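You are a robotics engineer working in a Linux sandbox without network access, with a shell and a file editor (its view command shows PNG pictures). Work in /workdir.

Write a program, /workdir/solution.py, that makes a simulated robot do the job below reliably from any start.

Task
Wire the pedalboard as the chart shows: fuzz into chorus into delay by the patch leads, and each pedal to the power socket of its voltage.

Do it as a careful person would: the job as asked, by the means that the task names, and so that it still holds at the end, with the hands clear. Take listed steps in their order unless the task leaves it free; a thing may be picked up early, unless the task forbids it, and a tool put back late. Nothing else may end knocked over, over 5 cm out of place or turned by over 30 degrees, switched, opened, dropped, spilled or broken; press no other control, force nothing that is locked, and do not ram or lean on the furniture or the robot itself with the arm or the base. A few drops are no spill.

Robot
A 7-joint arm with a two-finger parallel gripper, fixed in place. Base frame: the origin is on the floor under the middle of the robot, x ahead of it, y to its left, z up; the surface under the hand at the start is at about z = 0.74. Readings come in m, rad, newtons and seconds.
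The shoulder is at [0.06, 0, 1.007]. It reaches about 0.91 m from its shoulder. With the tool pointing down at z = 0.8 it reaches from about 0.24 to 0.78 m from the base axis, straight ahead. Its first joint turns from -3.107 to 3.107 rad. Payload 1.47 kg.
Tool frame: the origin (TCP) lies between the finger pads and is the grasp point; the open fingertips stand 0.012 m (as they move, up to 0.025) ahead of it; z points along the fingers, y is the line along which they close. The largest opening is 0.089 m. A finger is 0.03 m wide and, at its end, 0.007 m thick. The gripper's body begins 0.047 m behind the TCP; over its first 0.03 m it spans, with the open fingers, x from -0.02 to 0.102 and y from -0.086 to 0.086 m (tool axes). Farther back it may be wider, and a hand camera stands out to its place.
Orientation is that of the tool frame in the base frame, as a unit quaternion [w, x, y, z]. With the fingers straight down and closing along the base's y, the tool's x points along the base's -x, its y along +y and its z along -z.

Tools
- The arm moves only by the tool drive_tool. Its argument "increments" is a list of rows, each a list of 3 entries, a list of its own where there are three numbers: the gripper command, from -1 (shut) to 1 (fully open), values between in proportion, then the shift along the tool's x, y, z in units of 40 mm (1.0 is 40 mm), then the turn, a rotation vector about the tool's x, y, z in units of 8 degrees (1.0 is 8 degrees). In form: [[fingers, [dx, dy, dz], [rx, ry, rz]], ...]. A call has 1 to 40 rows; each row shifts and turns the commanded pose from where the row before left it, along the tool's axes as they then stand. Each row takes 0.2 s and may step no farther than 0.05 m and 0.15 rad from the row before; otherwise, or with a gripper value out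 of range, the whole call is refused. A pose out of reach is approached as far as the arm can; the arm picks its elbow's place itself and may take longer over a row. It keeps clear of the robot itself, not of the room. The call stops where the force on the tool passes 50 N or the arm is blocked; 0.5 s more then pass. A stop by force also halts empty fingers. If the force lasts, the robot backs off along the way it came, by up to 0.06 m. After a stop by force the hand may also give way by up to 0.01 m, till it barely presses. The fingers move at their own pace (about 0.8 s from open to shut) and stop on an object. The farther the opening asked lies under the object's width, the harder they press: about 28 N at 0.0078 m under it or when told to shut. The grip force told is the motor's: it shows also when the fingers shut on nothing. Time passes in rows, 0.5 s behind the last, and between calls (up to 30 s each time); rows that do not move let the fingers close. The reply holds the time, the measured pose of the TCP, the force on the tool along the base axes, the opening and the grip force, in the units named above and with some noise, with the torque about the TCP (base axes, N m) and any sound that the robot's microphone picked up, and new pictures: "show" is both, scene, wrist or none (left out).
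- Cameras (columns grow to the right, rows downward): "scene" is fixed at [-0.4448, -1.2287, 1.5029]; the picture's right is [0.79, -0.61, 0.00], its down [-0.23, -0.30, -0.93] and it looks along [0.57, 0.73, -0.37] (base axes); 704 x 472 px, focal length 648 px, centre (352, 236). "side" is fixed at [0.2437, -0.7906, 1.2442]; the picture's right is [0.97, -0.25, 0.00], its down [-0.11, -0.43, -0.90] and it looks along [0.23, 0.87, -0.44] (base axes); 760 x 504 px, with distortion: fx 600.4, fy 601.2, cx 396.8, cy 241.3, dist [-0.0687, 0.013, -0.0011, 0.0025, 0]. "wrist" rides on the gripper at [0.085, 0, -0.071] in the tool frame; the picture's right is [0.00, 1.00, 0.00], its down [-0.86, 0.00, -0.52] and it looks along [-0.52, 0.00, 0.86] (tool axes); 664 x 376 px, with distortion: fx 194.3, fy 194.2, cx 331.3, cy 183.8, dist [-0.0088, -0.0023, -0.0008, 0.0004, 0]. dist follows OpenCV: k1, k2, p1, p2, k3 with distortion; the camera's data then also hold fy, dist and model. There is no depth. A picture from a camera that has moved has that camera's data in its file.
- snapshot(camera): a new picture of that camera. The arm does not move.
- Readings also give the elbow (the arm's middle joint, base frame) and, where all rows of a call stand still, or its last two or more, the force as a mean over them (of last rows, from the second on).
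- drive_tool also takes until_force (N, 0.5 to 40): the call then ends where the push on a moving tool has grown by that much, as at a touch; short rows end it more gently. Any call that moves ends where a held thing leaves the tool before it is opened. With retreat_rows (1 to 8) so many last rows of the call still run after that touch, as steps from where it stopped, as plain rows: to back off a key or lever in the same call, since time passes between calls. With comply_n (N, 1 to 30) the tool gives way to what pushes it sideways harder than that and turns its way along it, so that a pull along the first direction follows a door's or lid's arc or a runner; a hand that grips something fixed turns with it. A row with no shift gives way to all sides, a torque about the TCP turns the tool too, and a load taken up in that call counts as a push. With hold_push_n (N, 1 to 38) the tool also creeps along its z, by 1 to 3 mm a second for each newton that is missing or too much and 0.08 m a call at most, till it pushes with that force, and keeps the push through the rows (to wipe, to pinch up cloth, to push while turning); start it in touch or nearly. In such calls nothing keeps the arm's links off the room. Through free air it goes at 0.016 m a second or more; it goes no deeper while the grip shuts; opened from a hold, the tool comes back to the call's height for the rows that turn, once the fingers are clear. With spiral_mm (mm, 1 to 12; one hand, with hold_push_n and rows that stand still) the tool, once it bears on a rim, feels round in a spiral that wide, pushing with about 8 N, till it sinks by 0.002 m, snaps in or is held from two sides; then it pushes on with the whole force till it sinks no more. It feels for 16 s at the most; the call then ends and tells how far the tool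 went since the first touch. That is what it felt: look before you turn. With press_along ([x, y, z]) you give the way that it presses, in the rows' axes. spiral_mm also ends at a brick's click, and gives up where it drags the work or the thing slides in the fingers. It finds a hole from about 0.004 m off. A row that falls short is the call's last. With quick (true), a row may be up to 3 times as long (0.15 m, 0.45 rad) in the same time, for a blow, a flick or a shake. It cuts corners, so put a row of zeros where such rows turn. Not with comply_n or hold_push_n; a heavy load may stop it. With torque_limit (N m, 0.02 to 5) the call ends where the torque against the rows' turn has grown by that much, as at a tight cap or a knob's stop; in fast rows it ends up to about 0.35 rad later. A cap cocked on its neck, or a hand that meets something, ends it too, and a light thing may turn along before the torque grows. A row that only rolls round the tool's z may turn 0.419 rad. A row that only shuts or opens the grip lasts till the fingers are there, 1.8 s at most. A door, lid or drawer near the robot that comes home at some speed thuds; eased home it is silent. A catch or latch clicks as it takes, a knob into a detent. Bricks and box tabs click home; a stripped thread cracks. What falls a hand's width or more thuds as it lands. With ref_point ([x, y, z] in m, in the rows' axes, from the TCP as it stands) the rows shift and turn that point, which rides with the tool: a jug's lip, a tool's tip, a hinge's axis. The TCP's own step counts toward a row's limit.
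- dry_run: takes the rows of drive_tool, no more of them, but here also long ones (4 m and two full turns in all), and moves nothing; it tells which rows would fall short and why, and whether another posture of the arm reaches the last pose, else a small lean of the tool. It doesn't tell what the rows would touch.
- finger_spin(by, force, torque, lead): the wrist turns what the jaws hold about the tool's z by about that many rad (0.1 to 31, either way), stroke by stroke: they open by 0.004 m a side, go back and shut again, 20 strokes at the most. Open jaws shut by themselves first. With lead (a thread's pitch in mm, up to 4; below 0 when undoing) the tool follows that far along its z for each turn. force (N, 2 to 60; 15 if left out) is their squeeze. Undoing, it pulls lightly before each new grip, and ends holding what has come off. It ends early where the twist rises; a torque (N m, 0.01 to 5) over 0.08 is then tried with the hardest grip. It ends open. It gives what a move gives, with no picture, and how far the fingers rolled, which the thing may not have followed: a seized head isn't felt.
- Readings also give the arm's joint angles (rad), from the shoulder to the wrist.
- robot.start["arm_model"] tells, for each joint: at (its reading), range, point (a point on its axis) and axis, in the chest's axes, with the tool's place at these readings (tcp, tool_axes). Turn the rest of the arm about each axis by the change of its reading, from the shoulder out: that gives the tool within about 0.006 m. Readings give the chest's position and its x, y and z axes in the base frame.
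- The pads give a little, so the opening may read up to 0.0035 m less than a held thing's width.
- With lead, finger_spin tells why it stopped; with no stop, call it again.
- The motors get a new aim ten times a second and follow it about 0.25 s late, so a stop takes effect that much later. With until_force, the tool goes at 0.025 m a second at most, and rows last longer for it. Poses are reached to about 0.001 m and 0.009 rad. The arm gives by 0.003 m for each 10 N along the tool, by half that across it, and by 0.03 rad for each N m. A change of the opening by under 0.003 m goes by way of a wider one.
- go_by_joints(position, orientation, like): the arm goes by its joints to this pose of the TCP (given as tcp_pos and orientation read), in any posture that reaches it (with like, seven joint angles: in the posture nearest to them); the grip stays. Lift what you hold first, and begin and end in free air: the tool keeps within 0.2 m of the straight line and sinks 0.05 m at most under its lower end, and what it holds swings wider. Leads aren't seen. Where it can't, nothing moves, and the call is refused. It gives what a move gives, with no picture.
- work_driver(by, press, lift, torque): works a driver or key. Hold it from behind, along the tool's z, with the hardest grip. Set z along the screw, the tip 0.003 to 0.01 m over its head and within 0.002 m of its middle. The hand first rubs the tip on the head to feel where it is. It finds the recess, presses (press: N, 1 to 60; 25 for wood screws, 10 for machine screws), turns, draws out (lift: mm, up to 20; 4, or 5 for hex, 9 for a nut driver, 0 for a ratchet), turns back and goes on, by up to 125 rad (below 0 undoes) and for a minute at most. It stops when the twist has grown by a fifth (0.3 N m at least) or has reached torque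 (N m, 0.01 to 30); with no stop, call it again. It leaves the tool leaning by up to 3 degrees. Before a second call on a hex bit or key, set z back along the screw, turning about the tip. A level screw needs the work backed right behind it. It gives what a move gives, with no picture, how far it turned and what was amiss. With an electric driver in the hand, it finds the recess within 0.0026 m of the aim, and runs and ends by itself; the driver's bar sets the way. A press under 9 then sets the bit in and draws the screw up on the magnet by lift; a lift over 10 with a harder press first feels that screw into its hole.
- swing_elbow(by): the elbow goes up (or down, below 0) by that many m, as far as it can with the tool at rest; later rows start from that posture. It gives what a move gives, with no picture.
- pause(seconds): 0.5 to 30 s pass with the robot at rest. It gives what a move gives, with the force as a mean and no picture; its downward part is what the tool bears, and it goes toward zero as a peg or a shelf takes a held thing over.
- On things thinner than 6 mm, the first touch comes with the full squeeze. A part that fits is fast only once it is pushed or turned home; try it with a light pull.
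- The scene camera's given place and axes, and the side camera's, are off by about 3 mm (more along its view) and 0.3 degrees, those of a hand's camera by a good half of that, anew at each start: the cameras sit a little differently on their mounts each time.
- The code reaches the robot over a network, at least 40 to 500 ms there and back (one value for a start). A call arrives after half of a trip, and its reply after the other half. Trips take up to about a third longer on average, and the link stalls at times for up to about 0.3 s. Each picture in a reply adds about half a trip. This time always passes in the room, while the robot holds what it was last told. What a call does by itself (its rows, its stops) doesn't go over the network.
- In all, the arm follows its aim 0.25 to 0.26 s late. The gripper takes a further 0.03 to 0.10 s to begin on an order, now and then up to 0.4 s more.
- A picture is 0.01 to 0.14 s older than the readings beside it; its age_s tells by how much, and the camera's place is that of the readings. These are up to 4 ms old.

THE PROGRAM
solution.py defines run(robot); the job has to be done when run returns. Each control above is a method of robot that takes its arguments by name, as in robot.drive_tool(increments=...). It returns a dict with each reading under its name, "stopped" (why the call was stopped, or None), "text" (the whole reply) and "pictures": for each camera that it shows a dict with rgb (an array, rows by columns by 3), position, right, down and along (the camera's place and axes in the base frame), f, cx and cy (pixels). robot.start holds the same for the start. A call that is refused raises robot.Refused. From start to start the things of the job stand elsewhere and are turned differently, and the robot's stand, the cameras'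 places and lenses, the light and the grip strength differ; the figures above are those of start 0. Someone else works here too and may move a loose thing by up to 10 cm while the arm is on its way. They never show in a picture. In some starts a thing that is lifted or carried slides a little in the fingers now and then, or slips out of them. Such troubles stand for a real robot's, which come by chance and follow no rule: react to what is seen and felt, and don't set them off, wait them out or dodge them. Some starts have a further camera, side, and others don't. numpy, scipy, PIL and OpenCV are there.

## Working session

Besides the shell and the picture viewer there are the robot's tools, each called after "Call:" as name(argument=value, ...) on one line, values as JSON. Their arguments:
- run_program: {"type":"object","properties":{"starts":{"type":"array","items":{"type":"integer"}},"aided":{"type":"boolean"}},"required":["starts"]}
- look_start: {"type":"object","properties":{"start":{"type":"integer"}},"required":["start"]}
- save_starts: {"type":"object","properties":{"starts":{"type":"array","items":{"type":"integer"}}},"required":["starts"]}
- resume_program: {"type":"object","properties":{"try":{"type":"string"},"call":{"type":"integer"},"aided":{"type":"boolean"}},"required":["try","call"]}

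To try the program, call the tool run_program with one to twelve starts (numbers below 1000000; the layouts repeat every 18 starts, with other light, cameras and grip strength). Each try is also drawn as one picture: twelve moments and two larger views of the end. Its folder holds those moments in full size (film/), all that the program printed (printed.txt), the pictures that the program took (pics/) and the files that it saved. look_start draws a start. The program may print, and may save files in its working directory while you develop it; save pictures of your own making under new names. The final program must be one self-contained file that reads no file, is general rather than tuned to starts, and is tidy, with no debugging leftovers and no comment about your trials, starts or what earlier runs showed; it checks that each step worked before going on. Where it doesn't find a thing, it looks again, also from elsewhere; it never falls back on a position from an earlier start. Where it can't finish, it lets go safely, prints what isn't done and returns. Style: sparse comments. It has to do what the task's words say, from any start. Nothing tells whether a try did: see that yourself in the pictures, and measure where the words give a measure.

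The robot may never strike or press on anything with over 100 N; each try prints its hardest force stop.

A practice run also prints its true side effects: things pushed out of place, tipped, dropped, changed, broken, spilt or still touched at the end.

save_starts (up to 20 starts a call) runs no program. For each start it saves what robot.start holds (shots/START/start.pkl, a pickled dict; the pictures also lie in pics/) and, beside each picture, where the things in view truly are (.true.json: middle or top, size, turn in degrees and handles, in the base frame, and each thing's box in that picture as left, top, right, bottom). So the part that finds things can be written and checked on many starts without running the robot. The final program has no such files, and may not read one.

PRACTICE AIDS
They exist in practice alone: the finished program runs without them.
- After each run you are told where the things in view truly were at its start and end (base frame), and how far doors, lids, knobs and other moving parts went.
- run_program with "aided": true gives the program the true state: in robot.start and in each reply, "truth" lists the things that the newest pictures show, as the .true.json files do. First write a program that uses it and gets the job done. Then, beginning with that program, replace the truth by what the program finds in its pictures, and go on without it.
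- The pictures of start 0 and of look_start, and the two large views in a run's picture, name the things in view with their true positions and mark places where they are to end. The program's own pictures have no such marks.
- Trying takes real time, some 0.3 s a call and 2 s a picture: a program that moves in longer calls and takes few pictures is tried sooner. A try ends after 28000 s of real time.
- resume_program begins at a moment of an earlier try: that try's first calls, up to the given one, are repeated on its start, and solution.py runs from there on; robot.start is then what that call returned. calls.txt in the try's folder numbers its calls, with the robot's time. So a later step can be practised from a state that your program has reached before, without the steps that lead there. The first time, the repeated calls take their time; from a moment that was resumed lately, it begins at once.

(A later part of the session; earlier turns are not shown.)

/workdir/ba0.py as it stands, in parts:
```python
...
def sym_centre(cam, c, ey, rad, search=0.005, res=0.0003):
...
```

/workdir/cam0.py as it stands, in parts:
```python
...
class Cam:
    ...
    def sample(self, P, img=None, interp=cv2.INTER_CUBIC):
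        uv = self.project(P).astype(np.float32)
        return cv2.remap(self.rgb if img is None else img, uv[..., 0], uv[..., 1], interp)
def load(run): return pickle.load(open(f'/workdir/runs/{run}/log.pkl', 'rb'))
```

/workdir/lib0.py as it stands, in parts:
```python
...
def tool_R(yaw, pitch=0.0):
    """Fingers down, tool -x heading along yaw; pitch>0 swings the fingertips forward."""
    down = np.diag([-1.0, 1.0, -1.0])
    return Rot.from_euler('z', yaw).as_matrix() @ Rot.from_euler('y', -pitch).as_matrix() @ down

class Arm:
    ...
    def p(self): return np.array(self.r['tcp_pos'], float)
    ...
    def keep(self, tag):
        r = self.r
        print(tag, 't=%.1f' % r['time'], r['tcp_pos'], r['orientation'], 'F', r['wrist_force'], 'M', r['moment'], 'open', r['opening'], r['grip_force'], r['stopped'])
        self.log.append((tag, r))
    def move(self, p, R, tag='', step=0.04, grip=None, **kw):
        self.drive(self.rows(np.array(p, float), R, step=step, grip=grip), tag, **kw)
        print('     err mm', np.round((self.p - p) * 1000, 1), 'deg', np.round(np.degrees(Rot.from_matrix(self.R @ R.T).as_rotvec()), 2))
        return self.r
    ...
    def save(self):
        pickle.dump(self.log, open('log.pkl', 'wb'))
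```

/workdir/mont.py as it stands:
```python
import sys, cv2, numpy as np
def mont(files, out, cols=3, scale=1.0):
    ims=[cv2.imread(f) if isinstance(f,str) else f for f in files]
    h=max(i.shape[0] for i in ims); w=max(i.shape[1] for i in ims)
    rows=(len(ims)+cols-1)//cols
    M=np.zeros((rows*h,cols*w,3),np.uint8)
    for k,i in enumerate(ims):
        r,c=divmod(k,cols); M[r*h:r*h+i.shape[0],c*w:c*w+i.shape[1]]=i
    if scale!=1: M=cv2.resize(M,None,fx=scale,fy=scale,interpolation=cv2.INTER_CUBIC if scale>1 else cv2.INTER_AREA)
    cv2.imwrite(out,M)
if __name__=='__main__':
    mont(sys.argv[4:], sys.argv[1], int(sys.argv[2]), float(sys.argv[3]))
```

Call:
run_program(starts=[0], aided=true)

```text
start 0: the program ran to its end; ended at 124 s after 61 calls; force stops 0; side effects: none; picture: runs/005_start0/film.png
truly, at the start (base frame, m): yellow patch lead middle [0.376, 0.001, 0.743]; yellow patch plug middle [0.479, 0.079, 0.747], turned -64.0 degrees; yellow patch plug middle [0.501, 0.032, 0.747], turned -64.0 degrees; red patch lead middle [0.328, -0.113, 0.743]; red patch plug middle [0.457, -0.109, 0.747], turned -100.0 degrees; red patch plug middle [0.448, -0.161, 0.747], turned -100.0 degrees; black power lead middle [0.4, 0.16, 0.742]; black power plug middle [0.502, 0.214, 0.746], turned -75.0 degrees; black power plug middle [0.515, 0.164, 0.746], turned -75.0 degrees; white power lead middle [0.426, -0.101, 0.743]; white power plug middle [0.53, -0.05, 0.746], turned -81.0 degrees; white power plug middle [0.538, -0.102, 0.746], turned -81.0 degrees; blue power lead middle [0.399, -0.224, 0.742]; blue power plug middle [0.505, -0.269, 0.746], turned -126.0 degrees; blue power plug middle [0.474, -0.311, 0.746],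 turned -126.0 degrees; pedalboard middle [0.648, -0.026, 0.781], turned -90.0 degrees
truly, at the end (base frame, m): yellow patch lead middle [0.433, 0.122, 0.753]; yellow patch plug middle [0.577, 0.145, 0.778], turned -91.0 degrees; yellow patch plug middle [0.518, 0.018, 0.747], turned -120.0 degrees; red patch lead middle [0.328, -0.113, 0.743]; red patch plug middle [0.457, -0.109, 0.747], turned -100.0 degrees; red patch plug middle [0.448, -0.161, 0.747], turned -100.0 degrees; black power lead middle [0.4, 0.16, 0.742]; black power plug middle [0.502, 0.214, 0.746], turned -75.0 degrees; black power plug middle [0.515, 0.164, 0.746], turned -75.0 degrees; white power lead middle [0.446, -0.108, 0.751]; white power plug middle [0.567, -0.095, 0.777], turned -91.0 degrees; white power plug middle [0.538, -0.102, 0.746], turned -81.0 degrees; blue power lead middle [0.399, -0.224, 0.742]; blue power plug middle [0.505, -0.269, 0.746], turned -126.0 degrees; blue power plug middle [0.474, -0.311, 0.746], turned -126.0 degrees; pedalboard middle [0.65, -0.025, 0.781], turned -91.0 degrees
th 2.8 []
push t=97.3 [0.554, -0.0953, 0.7966] [-0.004, 0.003, 1.0, 0.002] F [-10.0, 2.5, 6.0] M [0.05, 0.06, 0.06] open 0.012 27.5 None
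    mean [-10.61, 2.35, 5.65] depth 3.0 []
push t=99.6 [0.5542, -0.0952, 0.7967] [-0.004, 0.003, 1.0, 0.002] F [-11.4, 2.4, 5.9] M [0.03, 0.08, 0.05] open 0.012 28.0 None
    mean [-11.54, 2.12, 5.79] depth 3.2 []
push t=101.8 [0.5545, -0.0953, 0.7963] [-0.005, 0.003, 1.0, 0.002] F [-13.3, 3.2, 7.6] M [0.06, 0.1, 0.07] open 0.012 27.8 None
    mean [-14.03, 3.01, 7.73] depth 3.5 []
push t=104.0 [0.555, -0.0951, 0.7963] [-0.007, 0.003, 1.0, 0.002] F [-16.2, 2.9, 7.8] M [0.06, 0.15, 0.03] open 0.012 28.4 None
    mean [-15.49, 2.48, 7.27] depth 4.0 []
push t=106.5 [0.559, -0.0947, 0.7955] [-0.005, 0.003, 1.0, 0.002] F [-11.2, 2.6, 3.5] M [0.05, 0.09, 0.07] open 0.012 27.8 None
    mean [-13.05, 2.13, 4.61] depth 8.0 []
push t=108.7 [0.5593, -0.0947, 0.7956] [-0.006, 0.003, 1.0, 0.002] F [-11.9, 2.2, 3.9] M [0.03, 0.14, 0.03] open 0.012 27.9 None
    mean [-12.25, 2.09, 3.76] depth 8.3 []
push t=110.8 [0.5618, -0.0944, 0.7959] [-0.004, 0.004, 1.0, 0.002] F [-11.4, 2.7, 5.3] M [0.08, 0.16, 0.0] open 0.012 27.8 None
    mean [-11.31, 2.1, 5.25] depth 10.8 []
push t=113.0 [0.563, -0.0945, 0.7958] [-0.005, 0.004, 1.0, 0.002] F [-10.9, 3.1, 4.9] M [0.04, 0.1, 0.0] open 0.012 28.2 None
    mean [-11.27, 2.5, 5.27] depth 12.0 []
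push t=115.2 [0.5631, -0.0944, 0.7958] [-0.007, 0.004, 1.0, 0.002] F [-14.2, 2.1, 6.6] M [0.03, 0.18, 0.05] open 0.012 28.3 None
    mean [-14.39, 2.08, 6.87] depth 12.1 []
push t=117.4 [0.5632, -0.0945, 0.7959] [-0.008, 0.003, 1.0, 0.002] F [-17.2, 3.2, 8.6] M [0.06, 0.23, 0.07] open 0.012 28.1 None
    mean [-16.72, 3.29, 7.94] depth 12.2 []
push t=119.6 [0.5635, -0.0944, 0.7957] [-0.011, 0.005, 1.0, 0.002] F [-20.9, 4.0, 9.2] M [0.04, 0.29, 0.06] open 0.012 28.1 None
    mean [-20.05, 2.98, 9.04] depth 12.5 []
open t=121.6 [0.5638, -0.0947, 0.7951] [-0.012, 0.005, 1.0, 0.002] F [0.0, 0.2, -0.3] M [0.0, -0.03, -0.01] open 0.0243 0.1 None
up t=123.2 [0.571, -0.094, 0.8453] [-0.003, 0.004, 1.0, 0.0] F [-0.4, -0.3, -0.5] M [0.0, -0.01, 0.02] open 0.0243 0.0 None
     err mm [7.2 0.7 0.2] deg [-0.23 -1.03  0.12]
[{'name': 'yellow patch plug', 'centre': [0.577, 0.145, 0.778], 'size': [0.014, 0.014, 0.072], 'yaw': -91.0, 'tilt': 91, 'foot_top_z': [0.77, 0.786]}, {'name': 'white power plug', 'centre': [0.567, -0.095, 0.777], 'size': [0.012, 0.012, 0.046], 'yaw': -91.0, 'tilt': 94, 'foot_top_z': [0.769, 0.785]}]
```

```bash
cd /workdir; cat > an1.py <<'E'
import sys
from cam0 import *
from ba0 import sym_centre
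from lib0 import quat_R
from scipy.spatial.transform import Rotation as Rot
L=load(sys.argv[1])
x=np.array([-0.04,-1.28,1.07,2.68,-2.42,1.7])*1e-3
Sy=np.array([214.7,179.7,144.7,82.7,42.7,2.6,-60.5,-95.4,-130.5,-190.7,-225.6,-260.7])*1e-3
Sx=0.5802+(Sy-0.2147)*0.0064
for t,r in L:
    if 'wrist' not in r['pictures']: continue
    c=Cam(r['pictures']['wrist']); Q=Rot.from_rotvec(x[3:]).as_matrix(); c.M=Q@c.M; c.o=c.o-c.M.T@x[:3]
    out=[]
    for k in range(12):
        o=sym_centre(c,np.array([Sx[k],Sy[k],0.7783]),np.array([0,1.,0]),0.007,search=0.005)
        if o and o[1]>0.7:
            d=o[0]-c.o; p=c.o+d*(0.7783-c.o[2])/d[2]; out.append('%d:%.1f'%(k,(p[0]-Sx[k])*1000))
    pl=[(q['centre'],q['tilt']) for q in r.get('truth',[]) if 'plug' in q['name'] and q['centre'][2]>0.76]
    print(t, r['tcp_pos'], r.get('mean force'), ' '.join(out[:4]), pl[-1:])
E
python3 an1.py 005_start0; grep -i "click\|sound" runs/005_start0/printed.txt
```

```text
still [0.5292, 0.1448, 0.7978] [-0.01, -0.24, -0.08] 0:1.0 3:1.0 6:0.6 [([0.54, 0.145, 0.778], 90)]
push [0.533, 0.1441, 0.7966] [-0.06, -0.04, -0.33] 0:0.5 3:0.4 6:0.0 [([0.544, 0.144, 0.777], 90)]
push [0.5355, 0.1445, 0.7965] [-4.72, 0.41, 2.43] 0:0.6 3:0.4 6:0.1 [([0.546, 0.145, 0.777], 90)]
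push [0.5416, 0.1442, 0.7976] [0.27, 1.92, -0.05] 0:0.5 3:0.4 6:0.1 [([0.552, 0.145, 0.778], 90)]
push [0.5444, 0.1446, 0.7978] [-2.94, 2.2, 1.69] 0:0.6 3:0.6 6:0.3 [([0.555, 0.145, 0.778], 90)]
push [0.5486, 0.1448, 0.7978] [-2.56, 1.42, 1.6] 0:0.6 3:0.4 6:0.1 [([0.559, 0.145, 0.778], 90)]
push [0.5503, 0.1447, 0.7977] [-2.0, 1.9, 1.68] 0:0.6 3:0.4 6:0.1 [([0.561, 0.145, 0.778], 90)]
push [0.5511, 0.1447, 0.7975] [-4.68, 1.67, 3.97] 0:0.9 3:0.7 6:0.3 [([0.562, 0.145, 0.778], 90)]
push [0.5515, 0.1447, 0.7975] [-5.43, 1.44, 4.63] 0:0.9 3:0.7 6:0.4 [([0.562, 0.145, 0.778], 90)]
push [0.5524, 0.1444, 0.7977] [-7.36, 2.24, 5.49] 0:0.7 3:0.6 6:0.2 [([0.563, 0.145, 0.778], 90)]
push [0.5529, 0.1444, 0.7977] [-8.72, 2.56, 6.01] 0:0.4 3:0.3 6:-0.0 [([0.564, 0.145, 0.778], 90)]
push [0.5559, 0.1447, 0.7974] [-8.05, 1.48, 5.22] 0:0.6 3:0.5 6:0.2 [([0.567, 0.145, 0.778], 90)]
push [0.5565, 0.1446, 0.7976] [-8.01, 0.59, 5.45] 0:0.6 1:0.7 3:0.4 6:0.2 [([0.567, 0.145, 0.778], 90)]
push [0.5579, 0.1448, 0.7976] [-8.05, 1.34, 5.83] 0:0.5 1:0.7 3:0.3 4:0.3 [([0.569, 0.145, 0.778], 90)]
push [0.5593, 0.1445, 0.7975] [-7.64, 1.86, 5.89] 0:0.4 1:0.6 3:0.3 4:0.3 [([0.57, 0.145, 0.778], 90)]
push [0.5606, 0.1446, 0.7974] [-8.16, 1.85, 5.81] 0:0.8 1:1.0 3:0.7 4:0.6 [([0.572, 0.145, 0.778], 90)]
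push [0.5624, 0.1447, 0.7975] [-8.2, 1.67, 5.54] 0:0.3 1:0.3 3:0.1 [([0.573, 0.145, 0.778], 90)]
push [0.5635, 0.1446, 0.7973] [-8.79, 1.73, 5.68] 0:0.5 1:0.6 3:0.4 [([0.574, 0.145, 0.778], 90)]
push [0.5635, 0.1446, 0.7973] [-11.68, 1.5, 6.93] 0:0.6 1:0.7 3:0.5 [([0.574, 0.145, 0.778], 90)]
push [0.5636, 0.1446, 0.7973] [-13.06, 2.08, 7.74] 0:0.6 1:0.6 3:0.5 [([0.574, 0.145, 0.778], 90)]
push [0.5638, 0.1447, 0.797] [-17.24, 0.93, 9.28] 0:0.4 1:0.4 3:0.4 [([0.574, 0.145, 0.778], 90)]
push [0.5643, 0.1449, 0.7966] [-19.5, 0.33, 10.25] 0:0.5 1:0.5 3:0.4 [([0.574, 0.145, 0.778], 91)]
open [0.5648, 0.1448, 0.7965] [-0.1, -0.02, 0.43] 0:0.4 3:0.2 [([0.574, 0.145, 0.778], 91)]
up [0.5708, 0.1444, 0.8456] None 0:2.2 1:2.1 3:1.6 4:1.4 [([0.576, 0.145, 0.778], 91)]
still [0.548, -0.0952, 0.7972] [-0.1, 0.01, -0.07] 3:2.5 4:2.2 5:1.9 9:0.9 [([0.552, -0.095, 0.777], 90)]
push [0.5494, -0.095, 0.7973] [0.19, 0.0, -0.3] 3:3.0 4:2.7 5:2.4 9:1.3 [([0.554, -0.095, 0.777], 90)]
push [0.5507, -0.0949, 0.7965] [0.19, -0.29, -0.31] 3:2.6 4:2.5 5:2.1 8:1.2 [([0.555, -0.095, 0.776], 90)]
push [0.5507, -0.0949, 0.7964] [0.06, 0.07, -0.34] 3:2.6 4:2.5 5:2.1 9:1.1 [([0.555, -0.095, 0.776], 90)]
push [0.5527, -0.0947, 0.7964] [0.05, 0.18, -0.07] 3:2.7 4:2.5 5:2.3 6:1.8 [([0.557, -0.095, 0.776], 90)]
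push [0.5534, -0.0951, 0.7964] [-2.56, -0.26, 0.9] 3:2.4 4:2.2 5:2.0 6:1.6 [([0.558, -0.095, 0.776], 90)]
push [0.5536, -0.0951, 0.7964] [-5.07, 1.37, 2.55] 3:2.9 4:2.7 5:2.5 6:2.1 [([0.558, -0.095, 0.776], 90)]
push [0.5538, -0.0951, 0.7965] [-8.06, 1.62, 4.44] 3:2.8 4:2.6 5:2.4 6:2.0 [([0.558, -0.095, 0.776], 90)]
push [0.554, -0.0953, 0.7966] [-10.61, 2.35, 5.65] 3:2.7 4:2.4 5:2.2 6:1.9 [([0.558, -0.095, 0.776], 89)]
push [0.5542, -0.0952, 0.7967] [-11.54, 2.12, 5.79] 3:2.6 4:2.3 5:2.2 6:1.8 [([0.558, -0.095, 0.776], 89)]
push [0.5545, -0.0953, 0.7963] [-14.03, 3.01, 7.73] 3:2.5 4:2.3 6:1.9 8:1.4 [([0.559, -0.095, 0.776], 90)]
push [0.555, -0.0951, 0.7963] [-15.49, 2.48, 7.27] 3:2.5 4:2.3 5:2.2 6:1.8 [([0.559, -0.095, 0.776], 91)]
push [0.559, -0.0947, 0.7955] [-13.05, 2.13, 4.61] 3:2.8 4:2.6 5:2.4 6:2.0 [([0.562, -0.095, 0.776], 95)]
push [0.5593, -0.0947, 0.7956] [-12.25, 2.09, 3.76] 3:2.5 4:2.3 5:2.1 6:1.7 [([0.562, -0.095, 0.776], 95)]
push [0.5618, -0.0944, 0.7959] [-11.31, 2.1, 5.25] 3:2.7 4:2.6 5:2.2 6:2.0 [([0.565, -0.095, 0.776], 95)]
push [0.563, -0.0945, 0.7958] [-11.27, 2.5, 5.27] 3:2.8 4:2.6 5:2.3 6:2.1 [([0.566, -0.095, 0.776], 95)]
push [0.5631, -0.0944, 0.7958] [-14.39, 2.08, 6.87] 3:2.6 4:2.3 5:2.1 6:1.8 [([0.566, -0.094, 0.776], 95)]
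push [0.5632, -0.0945, 0.7959] [-16.72, 3.29, 7.94] 3:3.1 4:2.8 5:2.6 6:2.3 [([0.566, -0.095, 0.776], 95)]
push [0.5635, -0.0944, 0.7957] [-20.05, 2.98, 9.04] 3:2.6 4:2.4 5:2.1 6:1.9 [([0.566, -0.094, 0.776], 95)]
open [0.5638, -0.0947, 0.7951] [-0.29, 0.5, 0.42] 3:2.7 4:2.5 5:2.2 9:1.0 [([0.566, -0.094, 0.777], 94)]
up [0.571, -0.094, 0.8453] None 5:1.7 6:1.6 8:1.4 9:1.1 [([0.567, -0.095, 0.777], 94)]
```

```bash
cd /workdir; cat > solution.py <<'E'
import sys, os
sys.path.insert(0, '/workdir')
from lib0 import *
Z=[0,0,0]
def run(robot):
    a = Arm(robot)
    def J(): print('      J', a.r['joint angles'], a.r['elbow'], a.r.get("joints allow a turn about the tool's z of"))
    a.move([0.70,-0.026,1.0],tool_R(0,-0.5),'top',show='wrist');J()
    a.move([0.45,-0.026,0.9],tool_R(0),'mid');J()
    for y in [0.2,-0.25]:
        for h in [0,-30,-60,-90,-120,0,60,120,0]:
            rows=a.rows(np.array([0.48,y,0.85]),tool_R(np.radians(h)))
            d=robot.dry_run(increments=rows)
            print('DRY',y,h,{k:v for k,v in d.items() if k in('text','stopped')}, list(d.keys()) if h==0 else '')
            a.move([0.48,y,0.85],tool_R(np.radians(h)),'h%d'%h);J()
    q=Rot.from_matrix(tool_R(0)).as_quat()[[3,0,1,2]].tolist()
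    a.r=robot.go_by_joints(position=[0.48,0,0.95],orientation=q,like=[0.5,0,-0.8,2,-0.5,1,-2.6]); a.keep('joints');J(); print(a.r['text'])
    for h in [0,30,60,90,0]:
        a.move([0.48,0.2,0.85],tool_R(np.radians(h)),'h%d'%h);J()
    a.save()
E
```

```text
(no output)
```

Call:
run_program(starts=[0])

```text
start 0: the program ran to its end; ended at 77 s after 44 calls; force stops 0; side effects: none; picture: runs/006_start0/film.png
truly, at the start (base frame, m): yellow patch lead middle [0.376, 0.001, 0.743]; yellow patch plug middle [0.479, 0.079, 0.747], turned -64.0 degrees; yellow patch plug middle [0.501, 0.032, 0.747], turned -64.0 degrees; red patch lead middle [0.328, -0.113, 0.743]; red patch plug middle [0.457, -0.109, 0.747], turned -100.0 degrees; red patch plug middle [0.448, -0.161, 0.747], turned -100.0 degrees; black power lead middle [0.4, 0.16, 0.742]; black power plug middle [0.502, 0.214, 0.746], turned -75.0 degrees; black power plug middle [0.515, 0.164, 0.746], turned -75.0 degrees; white power lead middle [0.426, -0.101, 0.743]; white power plug middle [0.53, -0.05, 0.746], turned -81.0 degrees; white power plug middle [0.538, -0.102, 0.746], turned -81.0 degrees; blue power lead middle [0.399, -0.224, 0.742]; blue power plug middle [0.505, -0.269, 0.746], turned -126.0 degrees; blue power plug middle [0.474, -0.311, 0.746], turned -126.0 degrees; pedalboard middle [0.648, -0.026, 0.781], turned -90.0 degrees
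truly, at the end (base frame, m): yellow patch lead middle [0.376, 0.001, 0.743]; yellow patch plug middle [0.479, 0.079, 0.747], turned -64.0 degrees; yellow patch plug middle [0.501, 0.032, 0.747], turned -64.0 degrees; red patch lead middle [0.328, -0.113, 0.743]; red patch plug middle [0.457, -0.109, 0.747], turned -100.0 degrees; red patch plug middle [0.448, -0.161, 0.747], turned -100.0 degrees; black power lead middle [0.4, 0.16, 0.742]; black power plug middle [0.502, 0.214, 0.746], turned -75.0 degrees; black power plug middle [0.515, 0.164, 0.746], turned -75.0 degrees; white power lead middle [0.426, -0.101, 0.743]; white power plug middle [0.53, -0.05, 0.746], turned -81.0 degrees; white power plug middle [0.538, -0.102, 0.746], turned -81.0 degrees; blue power lead middle [0.399, -0.224, 0.742]; blue power plug middle [0.505, -0.269, 0.746], turned -126.0 degrees; blue power plug middle [0.474, -0.311, 0.746], turned -126.0 degrees; pedalboard middle [0.648, -0.026, 0.781], turned -90.0 degrees
 -1.2] deg [ 0.02  0.26 -0.26]
      J [0.625, 1.67, -1.855, 2.012, 1.538, 1.871, -0.326] [0.3268, 0.1294, 0.9915] [3.316, -2.618]
DRY -0.25 0 {'stopped': None, 'text': 'every row is in reach'} ['stopped', 'text', 'every row is in reach', 'pictures']
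h0 t=57.8 [0.4794, -0.2501, 0.8511] [0.0, 0.001, 1.0, 0.0] F [0.3, -0.1, 0.0] M [-0.03, -0.02, -0.02] open 0.089 0.1 None
     err mm [-0.6 -0.1  1.1] deg [ 0.    0.   -0.11]
      J [0.616, 1.693, -1.874, 2.014, 1.553, 1.897, 1.761] [0.3269, 0.1308, 0.9853] [1.222, -4.712]
joints t=64.2 [0.4803, 0.0, 0.9502] [-0.003, 0.001, 1.0, 0.001] F [-0.2, -0.1, 0.5] M [-0.03, 0.02, 0.01] open 0.089 0.0 None
      J [0.885, -0.215, -0.841, 2.241, -0.18, 1.056, -2.995] [0.0723, -0.044, 1.3024] None
time: 64.2
tcp_pos: [0.4803, 0.0, 0.9502]
orientation: [-0.003, 0.001, 1.0, 0.001]
wrist_force: [-0.2, -0.1, 0.5]
moment: [-0.03, 0.02, 0.01]
opening: 0.089
grip_force: 0.0
joint angles: [0.885, -0.215, -0.841, 2.241, -0.18, 1.056, -2.995]
elbow: [0.0723, -0.044, 1.3024]
chest position: [-0.0, -0.0001, 1.0068]
chest axes: [[1.0, 0.0, 0.0], [0.0, 1.0, 0.0], [0.0, 0.0, 1.0]]
h0 t=66.5 [0.4803, 0.2002, 0.8509] [0.001, 0.002, 1.0, -0.003] F [0.1, 0.6, 0.0] M [0.0, 0.06, 0.0] open 0.089 0.0 None
     err mm [0.3 0.2 0.9] deg [-0.34 -0.11 -0.23]
      J [1.04, 0.18, -0.606, 2.218, 0.138, 0.78, -2.793] [0.1346, 0.0685, 1.2904] [6.283, -0.175]
h30 t=68.5 [0.48, 0.1995, 0.8489] [0.003, -0.262, 0.965, 0.001] F [-1.3, -0.6, -0.2] M [0.02, 0.02, -0.05] open 0.089 0.0 None
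     err mm [ 0.  -0.5 -1.1] deg [ 0.2  -0.3   0.38]
      J [-0.401, 0.223, 0.86, 2.227, -0.241, 0.775, -3.053] [0.1657, -0.0022, 1.2842] [6.283, -0.524]
h60 t=71.0 [0.4796, 0.2004, 0.8499] [0.0, -0.5, 0.866, 0.001] F [-0.3, 0.1, 0.6] M [0.01, -0.04, 0.0] open 0.089 0.1 None
     err mm [-0.4  0.4 -0.1] deg [0.1  0.06 0.  ]
      J [-0.873, 0.881, 1.504, 2.147, -0.988, 1.169, -3.06] [0.247, -0.1401, 1.1914] [6.283, 0.0]
h90 t=72.7 [0.4801, 0.2002, 0.8494] [0.002, -0.581, 0.814, -0.001] F [0.2, -0.2, -0.9] M [0.04, 0.04, 0.04] open 0.089 0.0 None
     err mm [ 0.1  0.2 -0.6] deg [  0.08  -0.24 -18.96]
      J [-0.777, 1.681, 1.859, 2.105, -1.522, 1.873, -3.061] [0.3041, -0.1712, 0.9904] [6.109, 0.0]
h0 t=76.5 [0.4793, 0.2003, 0.8506] [0.0, 0.002, 1.0, -0.001] F [0.6, 0.7, -0.3] M [-0.01, -0.03, 0.01] open 0.089 0.1 None
     err mm [-0.7  0.3  0.6] deg [-0.11  0.   -0.23]
      J [-0.782, 1.655, 1.85, 2.101, -1.501, 1.855, -1.82] [0.3036, -0.1694, 0.9987] [4.887, -1.222]
```

```bash
cd /workdir; grep -v "^     err" runs/006_start0/printed.txt | cut -c1-330 | sed -e 's/F \[.*//' | head -58; python3 - <<'E'
from cam0 import *
from scipy.spatial.transform import Rotation as Rot
L=load('006_start0')
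c=Cam(L[0][1]['pictures']['wrist'])
x=np.array([-0.04,-1.28,1.07,2.68,-2.42,1.7])*1e-3
Q=Rot.from_rotvec(x[3:]).as_matrix(); c.M=Q@c.M; c.o=c.o-c.M.T@x[:3]
Y,X=np.meshgrid(np.arange(0.30,-0.50,-0.0005),np.arange(0.80,0.5,-0.0005))
im=c.sample(np.stack([X,Y,np.full_like(X,0.806)],-1))[...,::-1].copy()
for k in range(0,1600,100): cv2.line(im,(k,0),(k,20),(255,255,255))
cv2.imwrite('tmp/a.png',im)
E
```

```text
top t=2.4 [0.6369, -0.0444, 1.0026] [-0.184, 0.001, 0.983, -0.001] 
      J [-0.059, 0.946, -0.017, 0.485, -0.016, 2.079, 3.067] [0.3289, -0.0173, 1.1351] [0.0, -6.283]
mid t=6.1 [0.4494, -0.0265, 0.9004] [0.0, -0.001, 1.0, 0.0] 
      J [1.876, 0.433, -2.0, 2.412, 0.478, 0.977, 2.695] [0.0747, 0.1128, 1.2833] [0.698, -6.109]
DRY 0.2 0 {'stopped': None, 'text': 'every row is in reach'} ['stopped', 'text', 'every row is in reach', 'pictures']
h0 t=8.9 [0.4811, 0.1994, 0.85] [-0.002, 0.0, 1.0, 0.0] 
      J [1.724, 0.677, -1.403, 2.161, 0.81, 1.026, 3.009] [0.0835, 0.1951, 1.2317] [0.175, -6.283]
DRY 0.2 -30 {'stopped': None, 'text': 'would fall short: row 4, 5 (row 4: joint 7 at its end (1 is at the shoulder); short by 0.0 m and 0.07 rad; another posture of the arm reaches the last pose)'} 
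h-30 t=11.3 [0.4804, 0.2009, 0.8501] [-0.001, 0.173, 0.985, 0.0] 
      J [1.663, 1.676, -1.859, 2.098, 1.517, 1.874, 3.061] [0.0837, 0.2942, 0.991] [0.0, -6.109]
DRY 0.2 -60 {'stopped': None, 'text': 'would fall short: row 1, 2, 3, 4, 5, 6 (row 1: joint 7 at its end (1 is at the shoulder); short by 0.0 m and 0.122 rad; another posture of the arm reaches the last pose)'} 
h-60 t=13.2 [0.4804, 0.2007, 0.8502] [-0.002, 0.173, 0.985, 0.001] 
      J [1.662, 1.672, -1.859, 2.096, 1.515, 1.874, 3.061] [0.0832, 0.2968, 0.9933] [0.0, -6.109]
DRY 0.2 -90 {'stopped': None, 'text': 'would fall short: row 1, 2, 3, 4, 5, 6, 7, 8, 9, 10 (row 1: joint 7 at its end (1 is at the shoulder); short by 0.0 m and 0.122 rad; another posture of the arm reaches the last pose)'} 
h-90 t=14.8 [0.4804, 0.2007, 0.8502] [-0.002, 0.173, 0.985, 0.001] 
      J [1.662, 1.672, -1.859, 2.096, 1.515, 1.874, 3.061] [0.0832, 0.2968, 0.9933] [0.0, -6.109]
DRY 0.2 -120 {'stopped': None, 'text': 'would fall short: row 1, 2, 3, 4, 5, 6, 7, 8, 9, 10, 11, 12, 13, 14 (row 1: joint 7 at its end (1 is at the shoulder); short by 0.0 m and 0.122 rad; another posture of the arm reaches the last pose)'} 
h-120 t=16.5 [0.4804, 0.2007, 0.8502] [-0.002, 0.173, 0.985, 0.001] 
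      J [1.662, 1.672, -1.859, 2.096, 1.515, 1.874, 3.061] [0.0832, 0.2968, 0.9933] [0.0, -6.109]
DRY 0.2 0 {'stopped': None, 'text': 'every row is in reach'} ['stopped', 'text', 'every row is in reach', 'pictures']
h0 t=18.6 [0.4797, 0.1998, 0.8506] [0.001, -0.001, 1.0, -0.001] 
      J [1.669, 1.672, -1.857, 2.103, 1.513, 1.866, 2.712] [0.0806, 0.3012, 0.989] [0.349, -5.76]
DRY 0.2 60 {'stopped': None, 'text': 'every row is in reach'} 
h60 t=22.0 [0.4805, 0.2001, 0.849] [0.002, -0.5, 0.866, 0.001] 
      J [1.672, 1.656, -1.845, 2.103, 1.508, 1.85, 1.667] [0.082, 0.2958, 0.9988] [1.396, -4.712]
DRY 0.2 120 {'stopped': None, 'text': 'every row is in reach'} 
h120 t=25.2 [0.4797, 0.2001, 0.8497] [0.001, 0.867, -0.499, 0.0] 
      J [1.679, 1.63, -1.834, 2.1, 1.485, 1.827, 0.62] [0.0809, 0.2961, 1.0024] [2.443, -3.665]
DRY 0.2 0 {'stopped': None, 'text': 'every row is in reach'} ['stopped', 'text', 'every row is in reach', 'pictures']
h0 t=30.2 [0.4793, 0.1993, 0.8501] [0.001, 0.003, 1.0, 0.001] 
      J [1.669, 1.674, -1.857, 2.107, 1.515, 1.869, 2.717] [0.0796, 0.2969, 0.9916] [0.349, -5.76]
DRY -0.25 0 {'stopped': None, 'text': 'every row is in reach'} ['stopped', 'text', 'every row is in reach', 'pictures']
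h0 t=34.1 [0.4815, -0.2499, 0.8514] [-0.002, 0.0, 1.0, 0.001] 
      J [0.656, 1.518, -1.775, 2.004, 1.433, 1.735, 1.778] [0.3211, 0.1401, 1.0318] [1.222, -4.887]
DRY -0.25 -30 {'stopped': None, 'text': 'every row is in reach'} 
h-30 t=36.7 [0.4798, -0.2491, 0.8488] [0.001, 0.259, 0.966, -0.001] 
      J [0.663, 1.543, -1.782, 2.019, 1.452, 1.745, 2.295] [0.3226, 0.1396, 1.0258] [0.698, -5.411]
DRY -0.25 -60 {'stopped': None, 'text': 'every row is in reach'} 
h-60 t=39.2 [0.4795, -0.2498, 0.8488] [0.0, 0.498, 0.867, -0.001] 
      J [0.658, 1.553, -1.787, 2.019, 1.459, 1.756, 2.812] [0.3219, 0.137, 1.0251] [0.175, -5.934]
DRY -0.25 -90 {'stopped': None, 'text': 'would fall short: row 3, 4, 5 (row 3: joint 7 at its end (1 is at the shoulder); short by 0.001 m and 0.07 rad; another posture of the arm reaches the last pose)'} 
h-90 t=41.3 [0.4801, -0.2499, 0.8496] [0.0, 0.604, 0.797, 0.0] 
      J [0.642, 1.604, -1.819, 2.014, 1.496, 1.808, 3.061] [0.3258, 0.1365, 1.0109] [0.0, -6.109]
DRY -0.25 -120 {'stopped': None, 'text': 'would fall short: row 1, 2, 3, 4, 5, 6, 7 (row 1: joint 7 at its end (1 is at the shoulder); short by 0.001 m and 0.105 rad; another posture of the arm reaches the last pose)'} 
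h-120 t=42.9 [0.4798, -0.2503, 0.8497] [0.001, 0.603, 0.798, 0.0] 
      J [0.604, 1.737, -1.897, 2.014, 1.585, 1.934, 3.056] [0.328, 0.1271, 0.9796] [0.0, -6.109]
DRY -0.25 0 {'stopped': None, 'text': 'every row is in reach'} ['stopped', 'text', 'every row is in reach', 'pictures']
h0 t=46.4 [0.4803, -0.2504, 0.8495] [0.0, 0.002, 1.0, 0.001] 
      J [0.6, 1.731, -1.894, 2.011, 1.583, 1.932, 1.765] [0.3301, 0.1261, 0.9771] [1.222, -4.712]
DRY -0.25 60 {'stopped': None, 'text': 'every row is in reach'} 
h60 t=49.6 [0.4795, -0.2501, 0.8514] [0.001, -0.501, 0.865, 0.0] 
      J [0.6, 1.735, -1.901, 2.012, 1.583, 1.939, 0.71] [0.3291, 0.1279, 0.9753] [2.269, -3.665]
DRY -0.25 120 {'stopped': None, 'text': 'every row is in reach'} 
h120 t=52.9 [0.4801, -0.2493, 0.8488] [0.001, 0.865, -0.502, -0.002] 
      J [0.625, 1.67, -1.855, 2.012, 1.538, 1.871, -0.326] [0.3268, 0.1294, 0.9915] [3.316, -2.618]
DRY -0.25 0 {'stopped': None, 'text': 'every row is in reach'} ['stopped', 'text', 'every row is in reach', 'pictures']
h0 t=57.8 [0.4794, -0.2501, 0.8511] [0.0, 0.001, 1.0, 0.0] 
      J [0.616, 1.693, -1.874, 2.014, 1.553, 1.897, 1.761] [0.3269, 0.1308, 0.9853] [1.222, -4.712]
```

View /workdir/tmp/a.png

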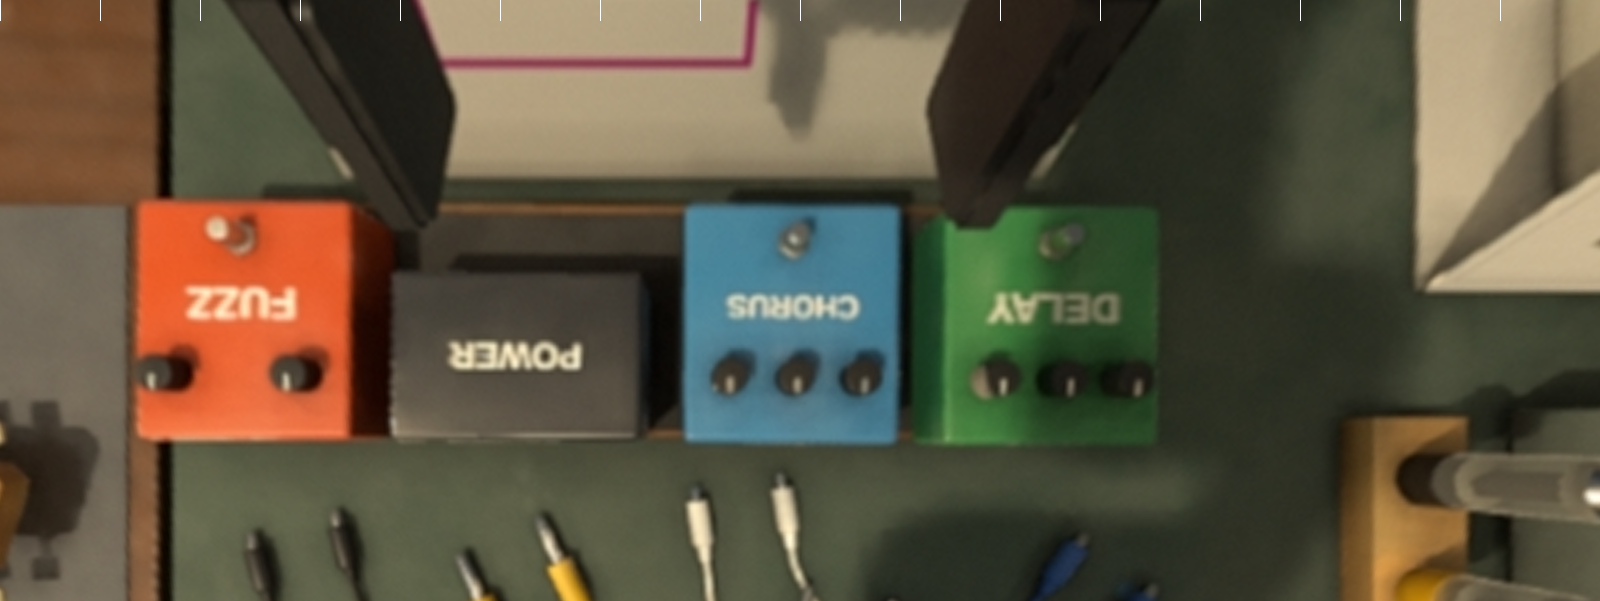

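```bash
cd /workdir; python3 mont.py tmp/a.png 4 0.66 shots/0/pics/000_scene.png shots/1/pics/000_scene.png shots/8/pics/000_scene.png shots/14/pics/000_scene.png $(for s in 3 4 6 10 11 12 14 9; do echo shots/$s/pics/000_side.png; done)
```

```text
(no output)
```

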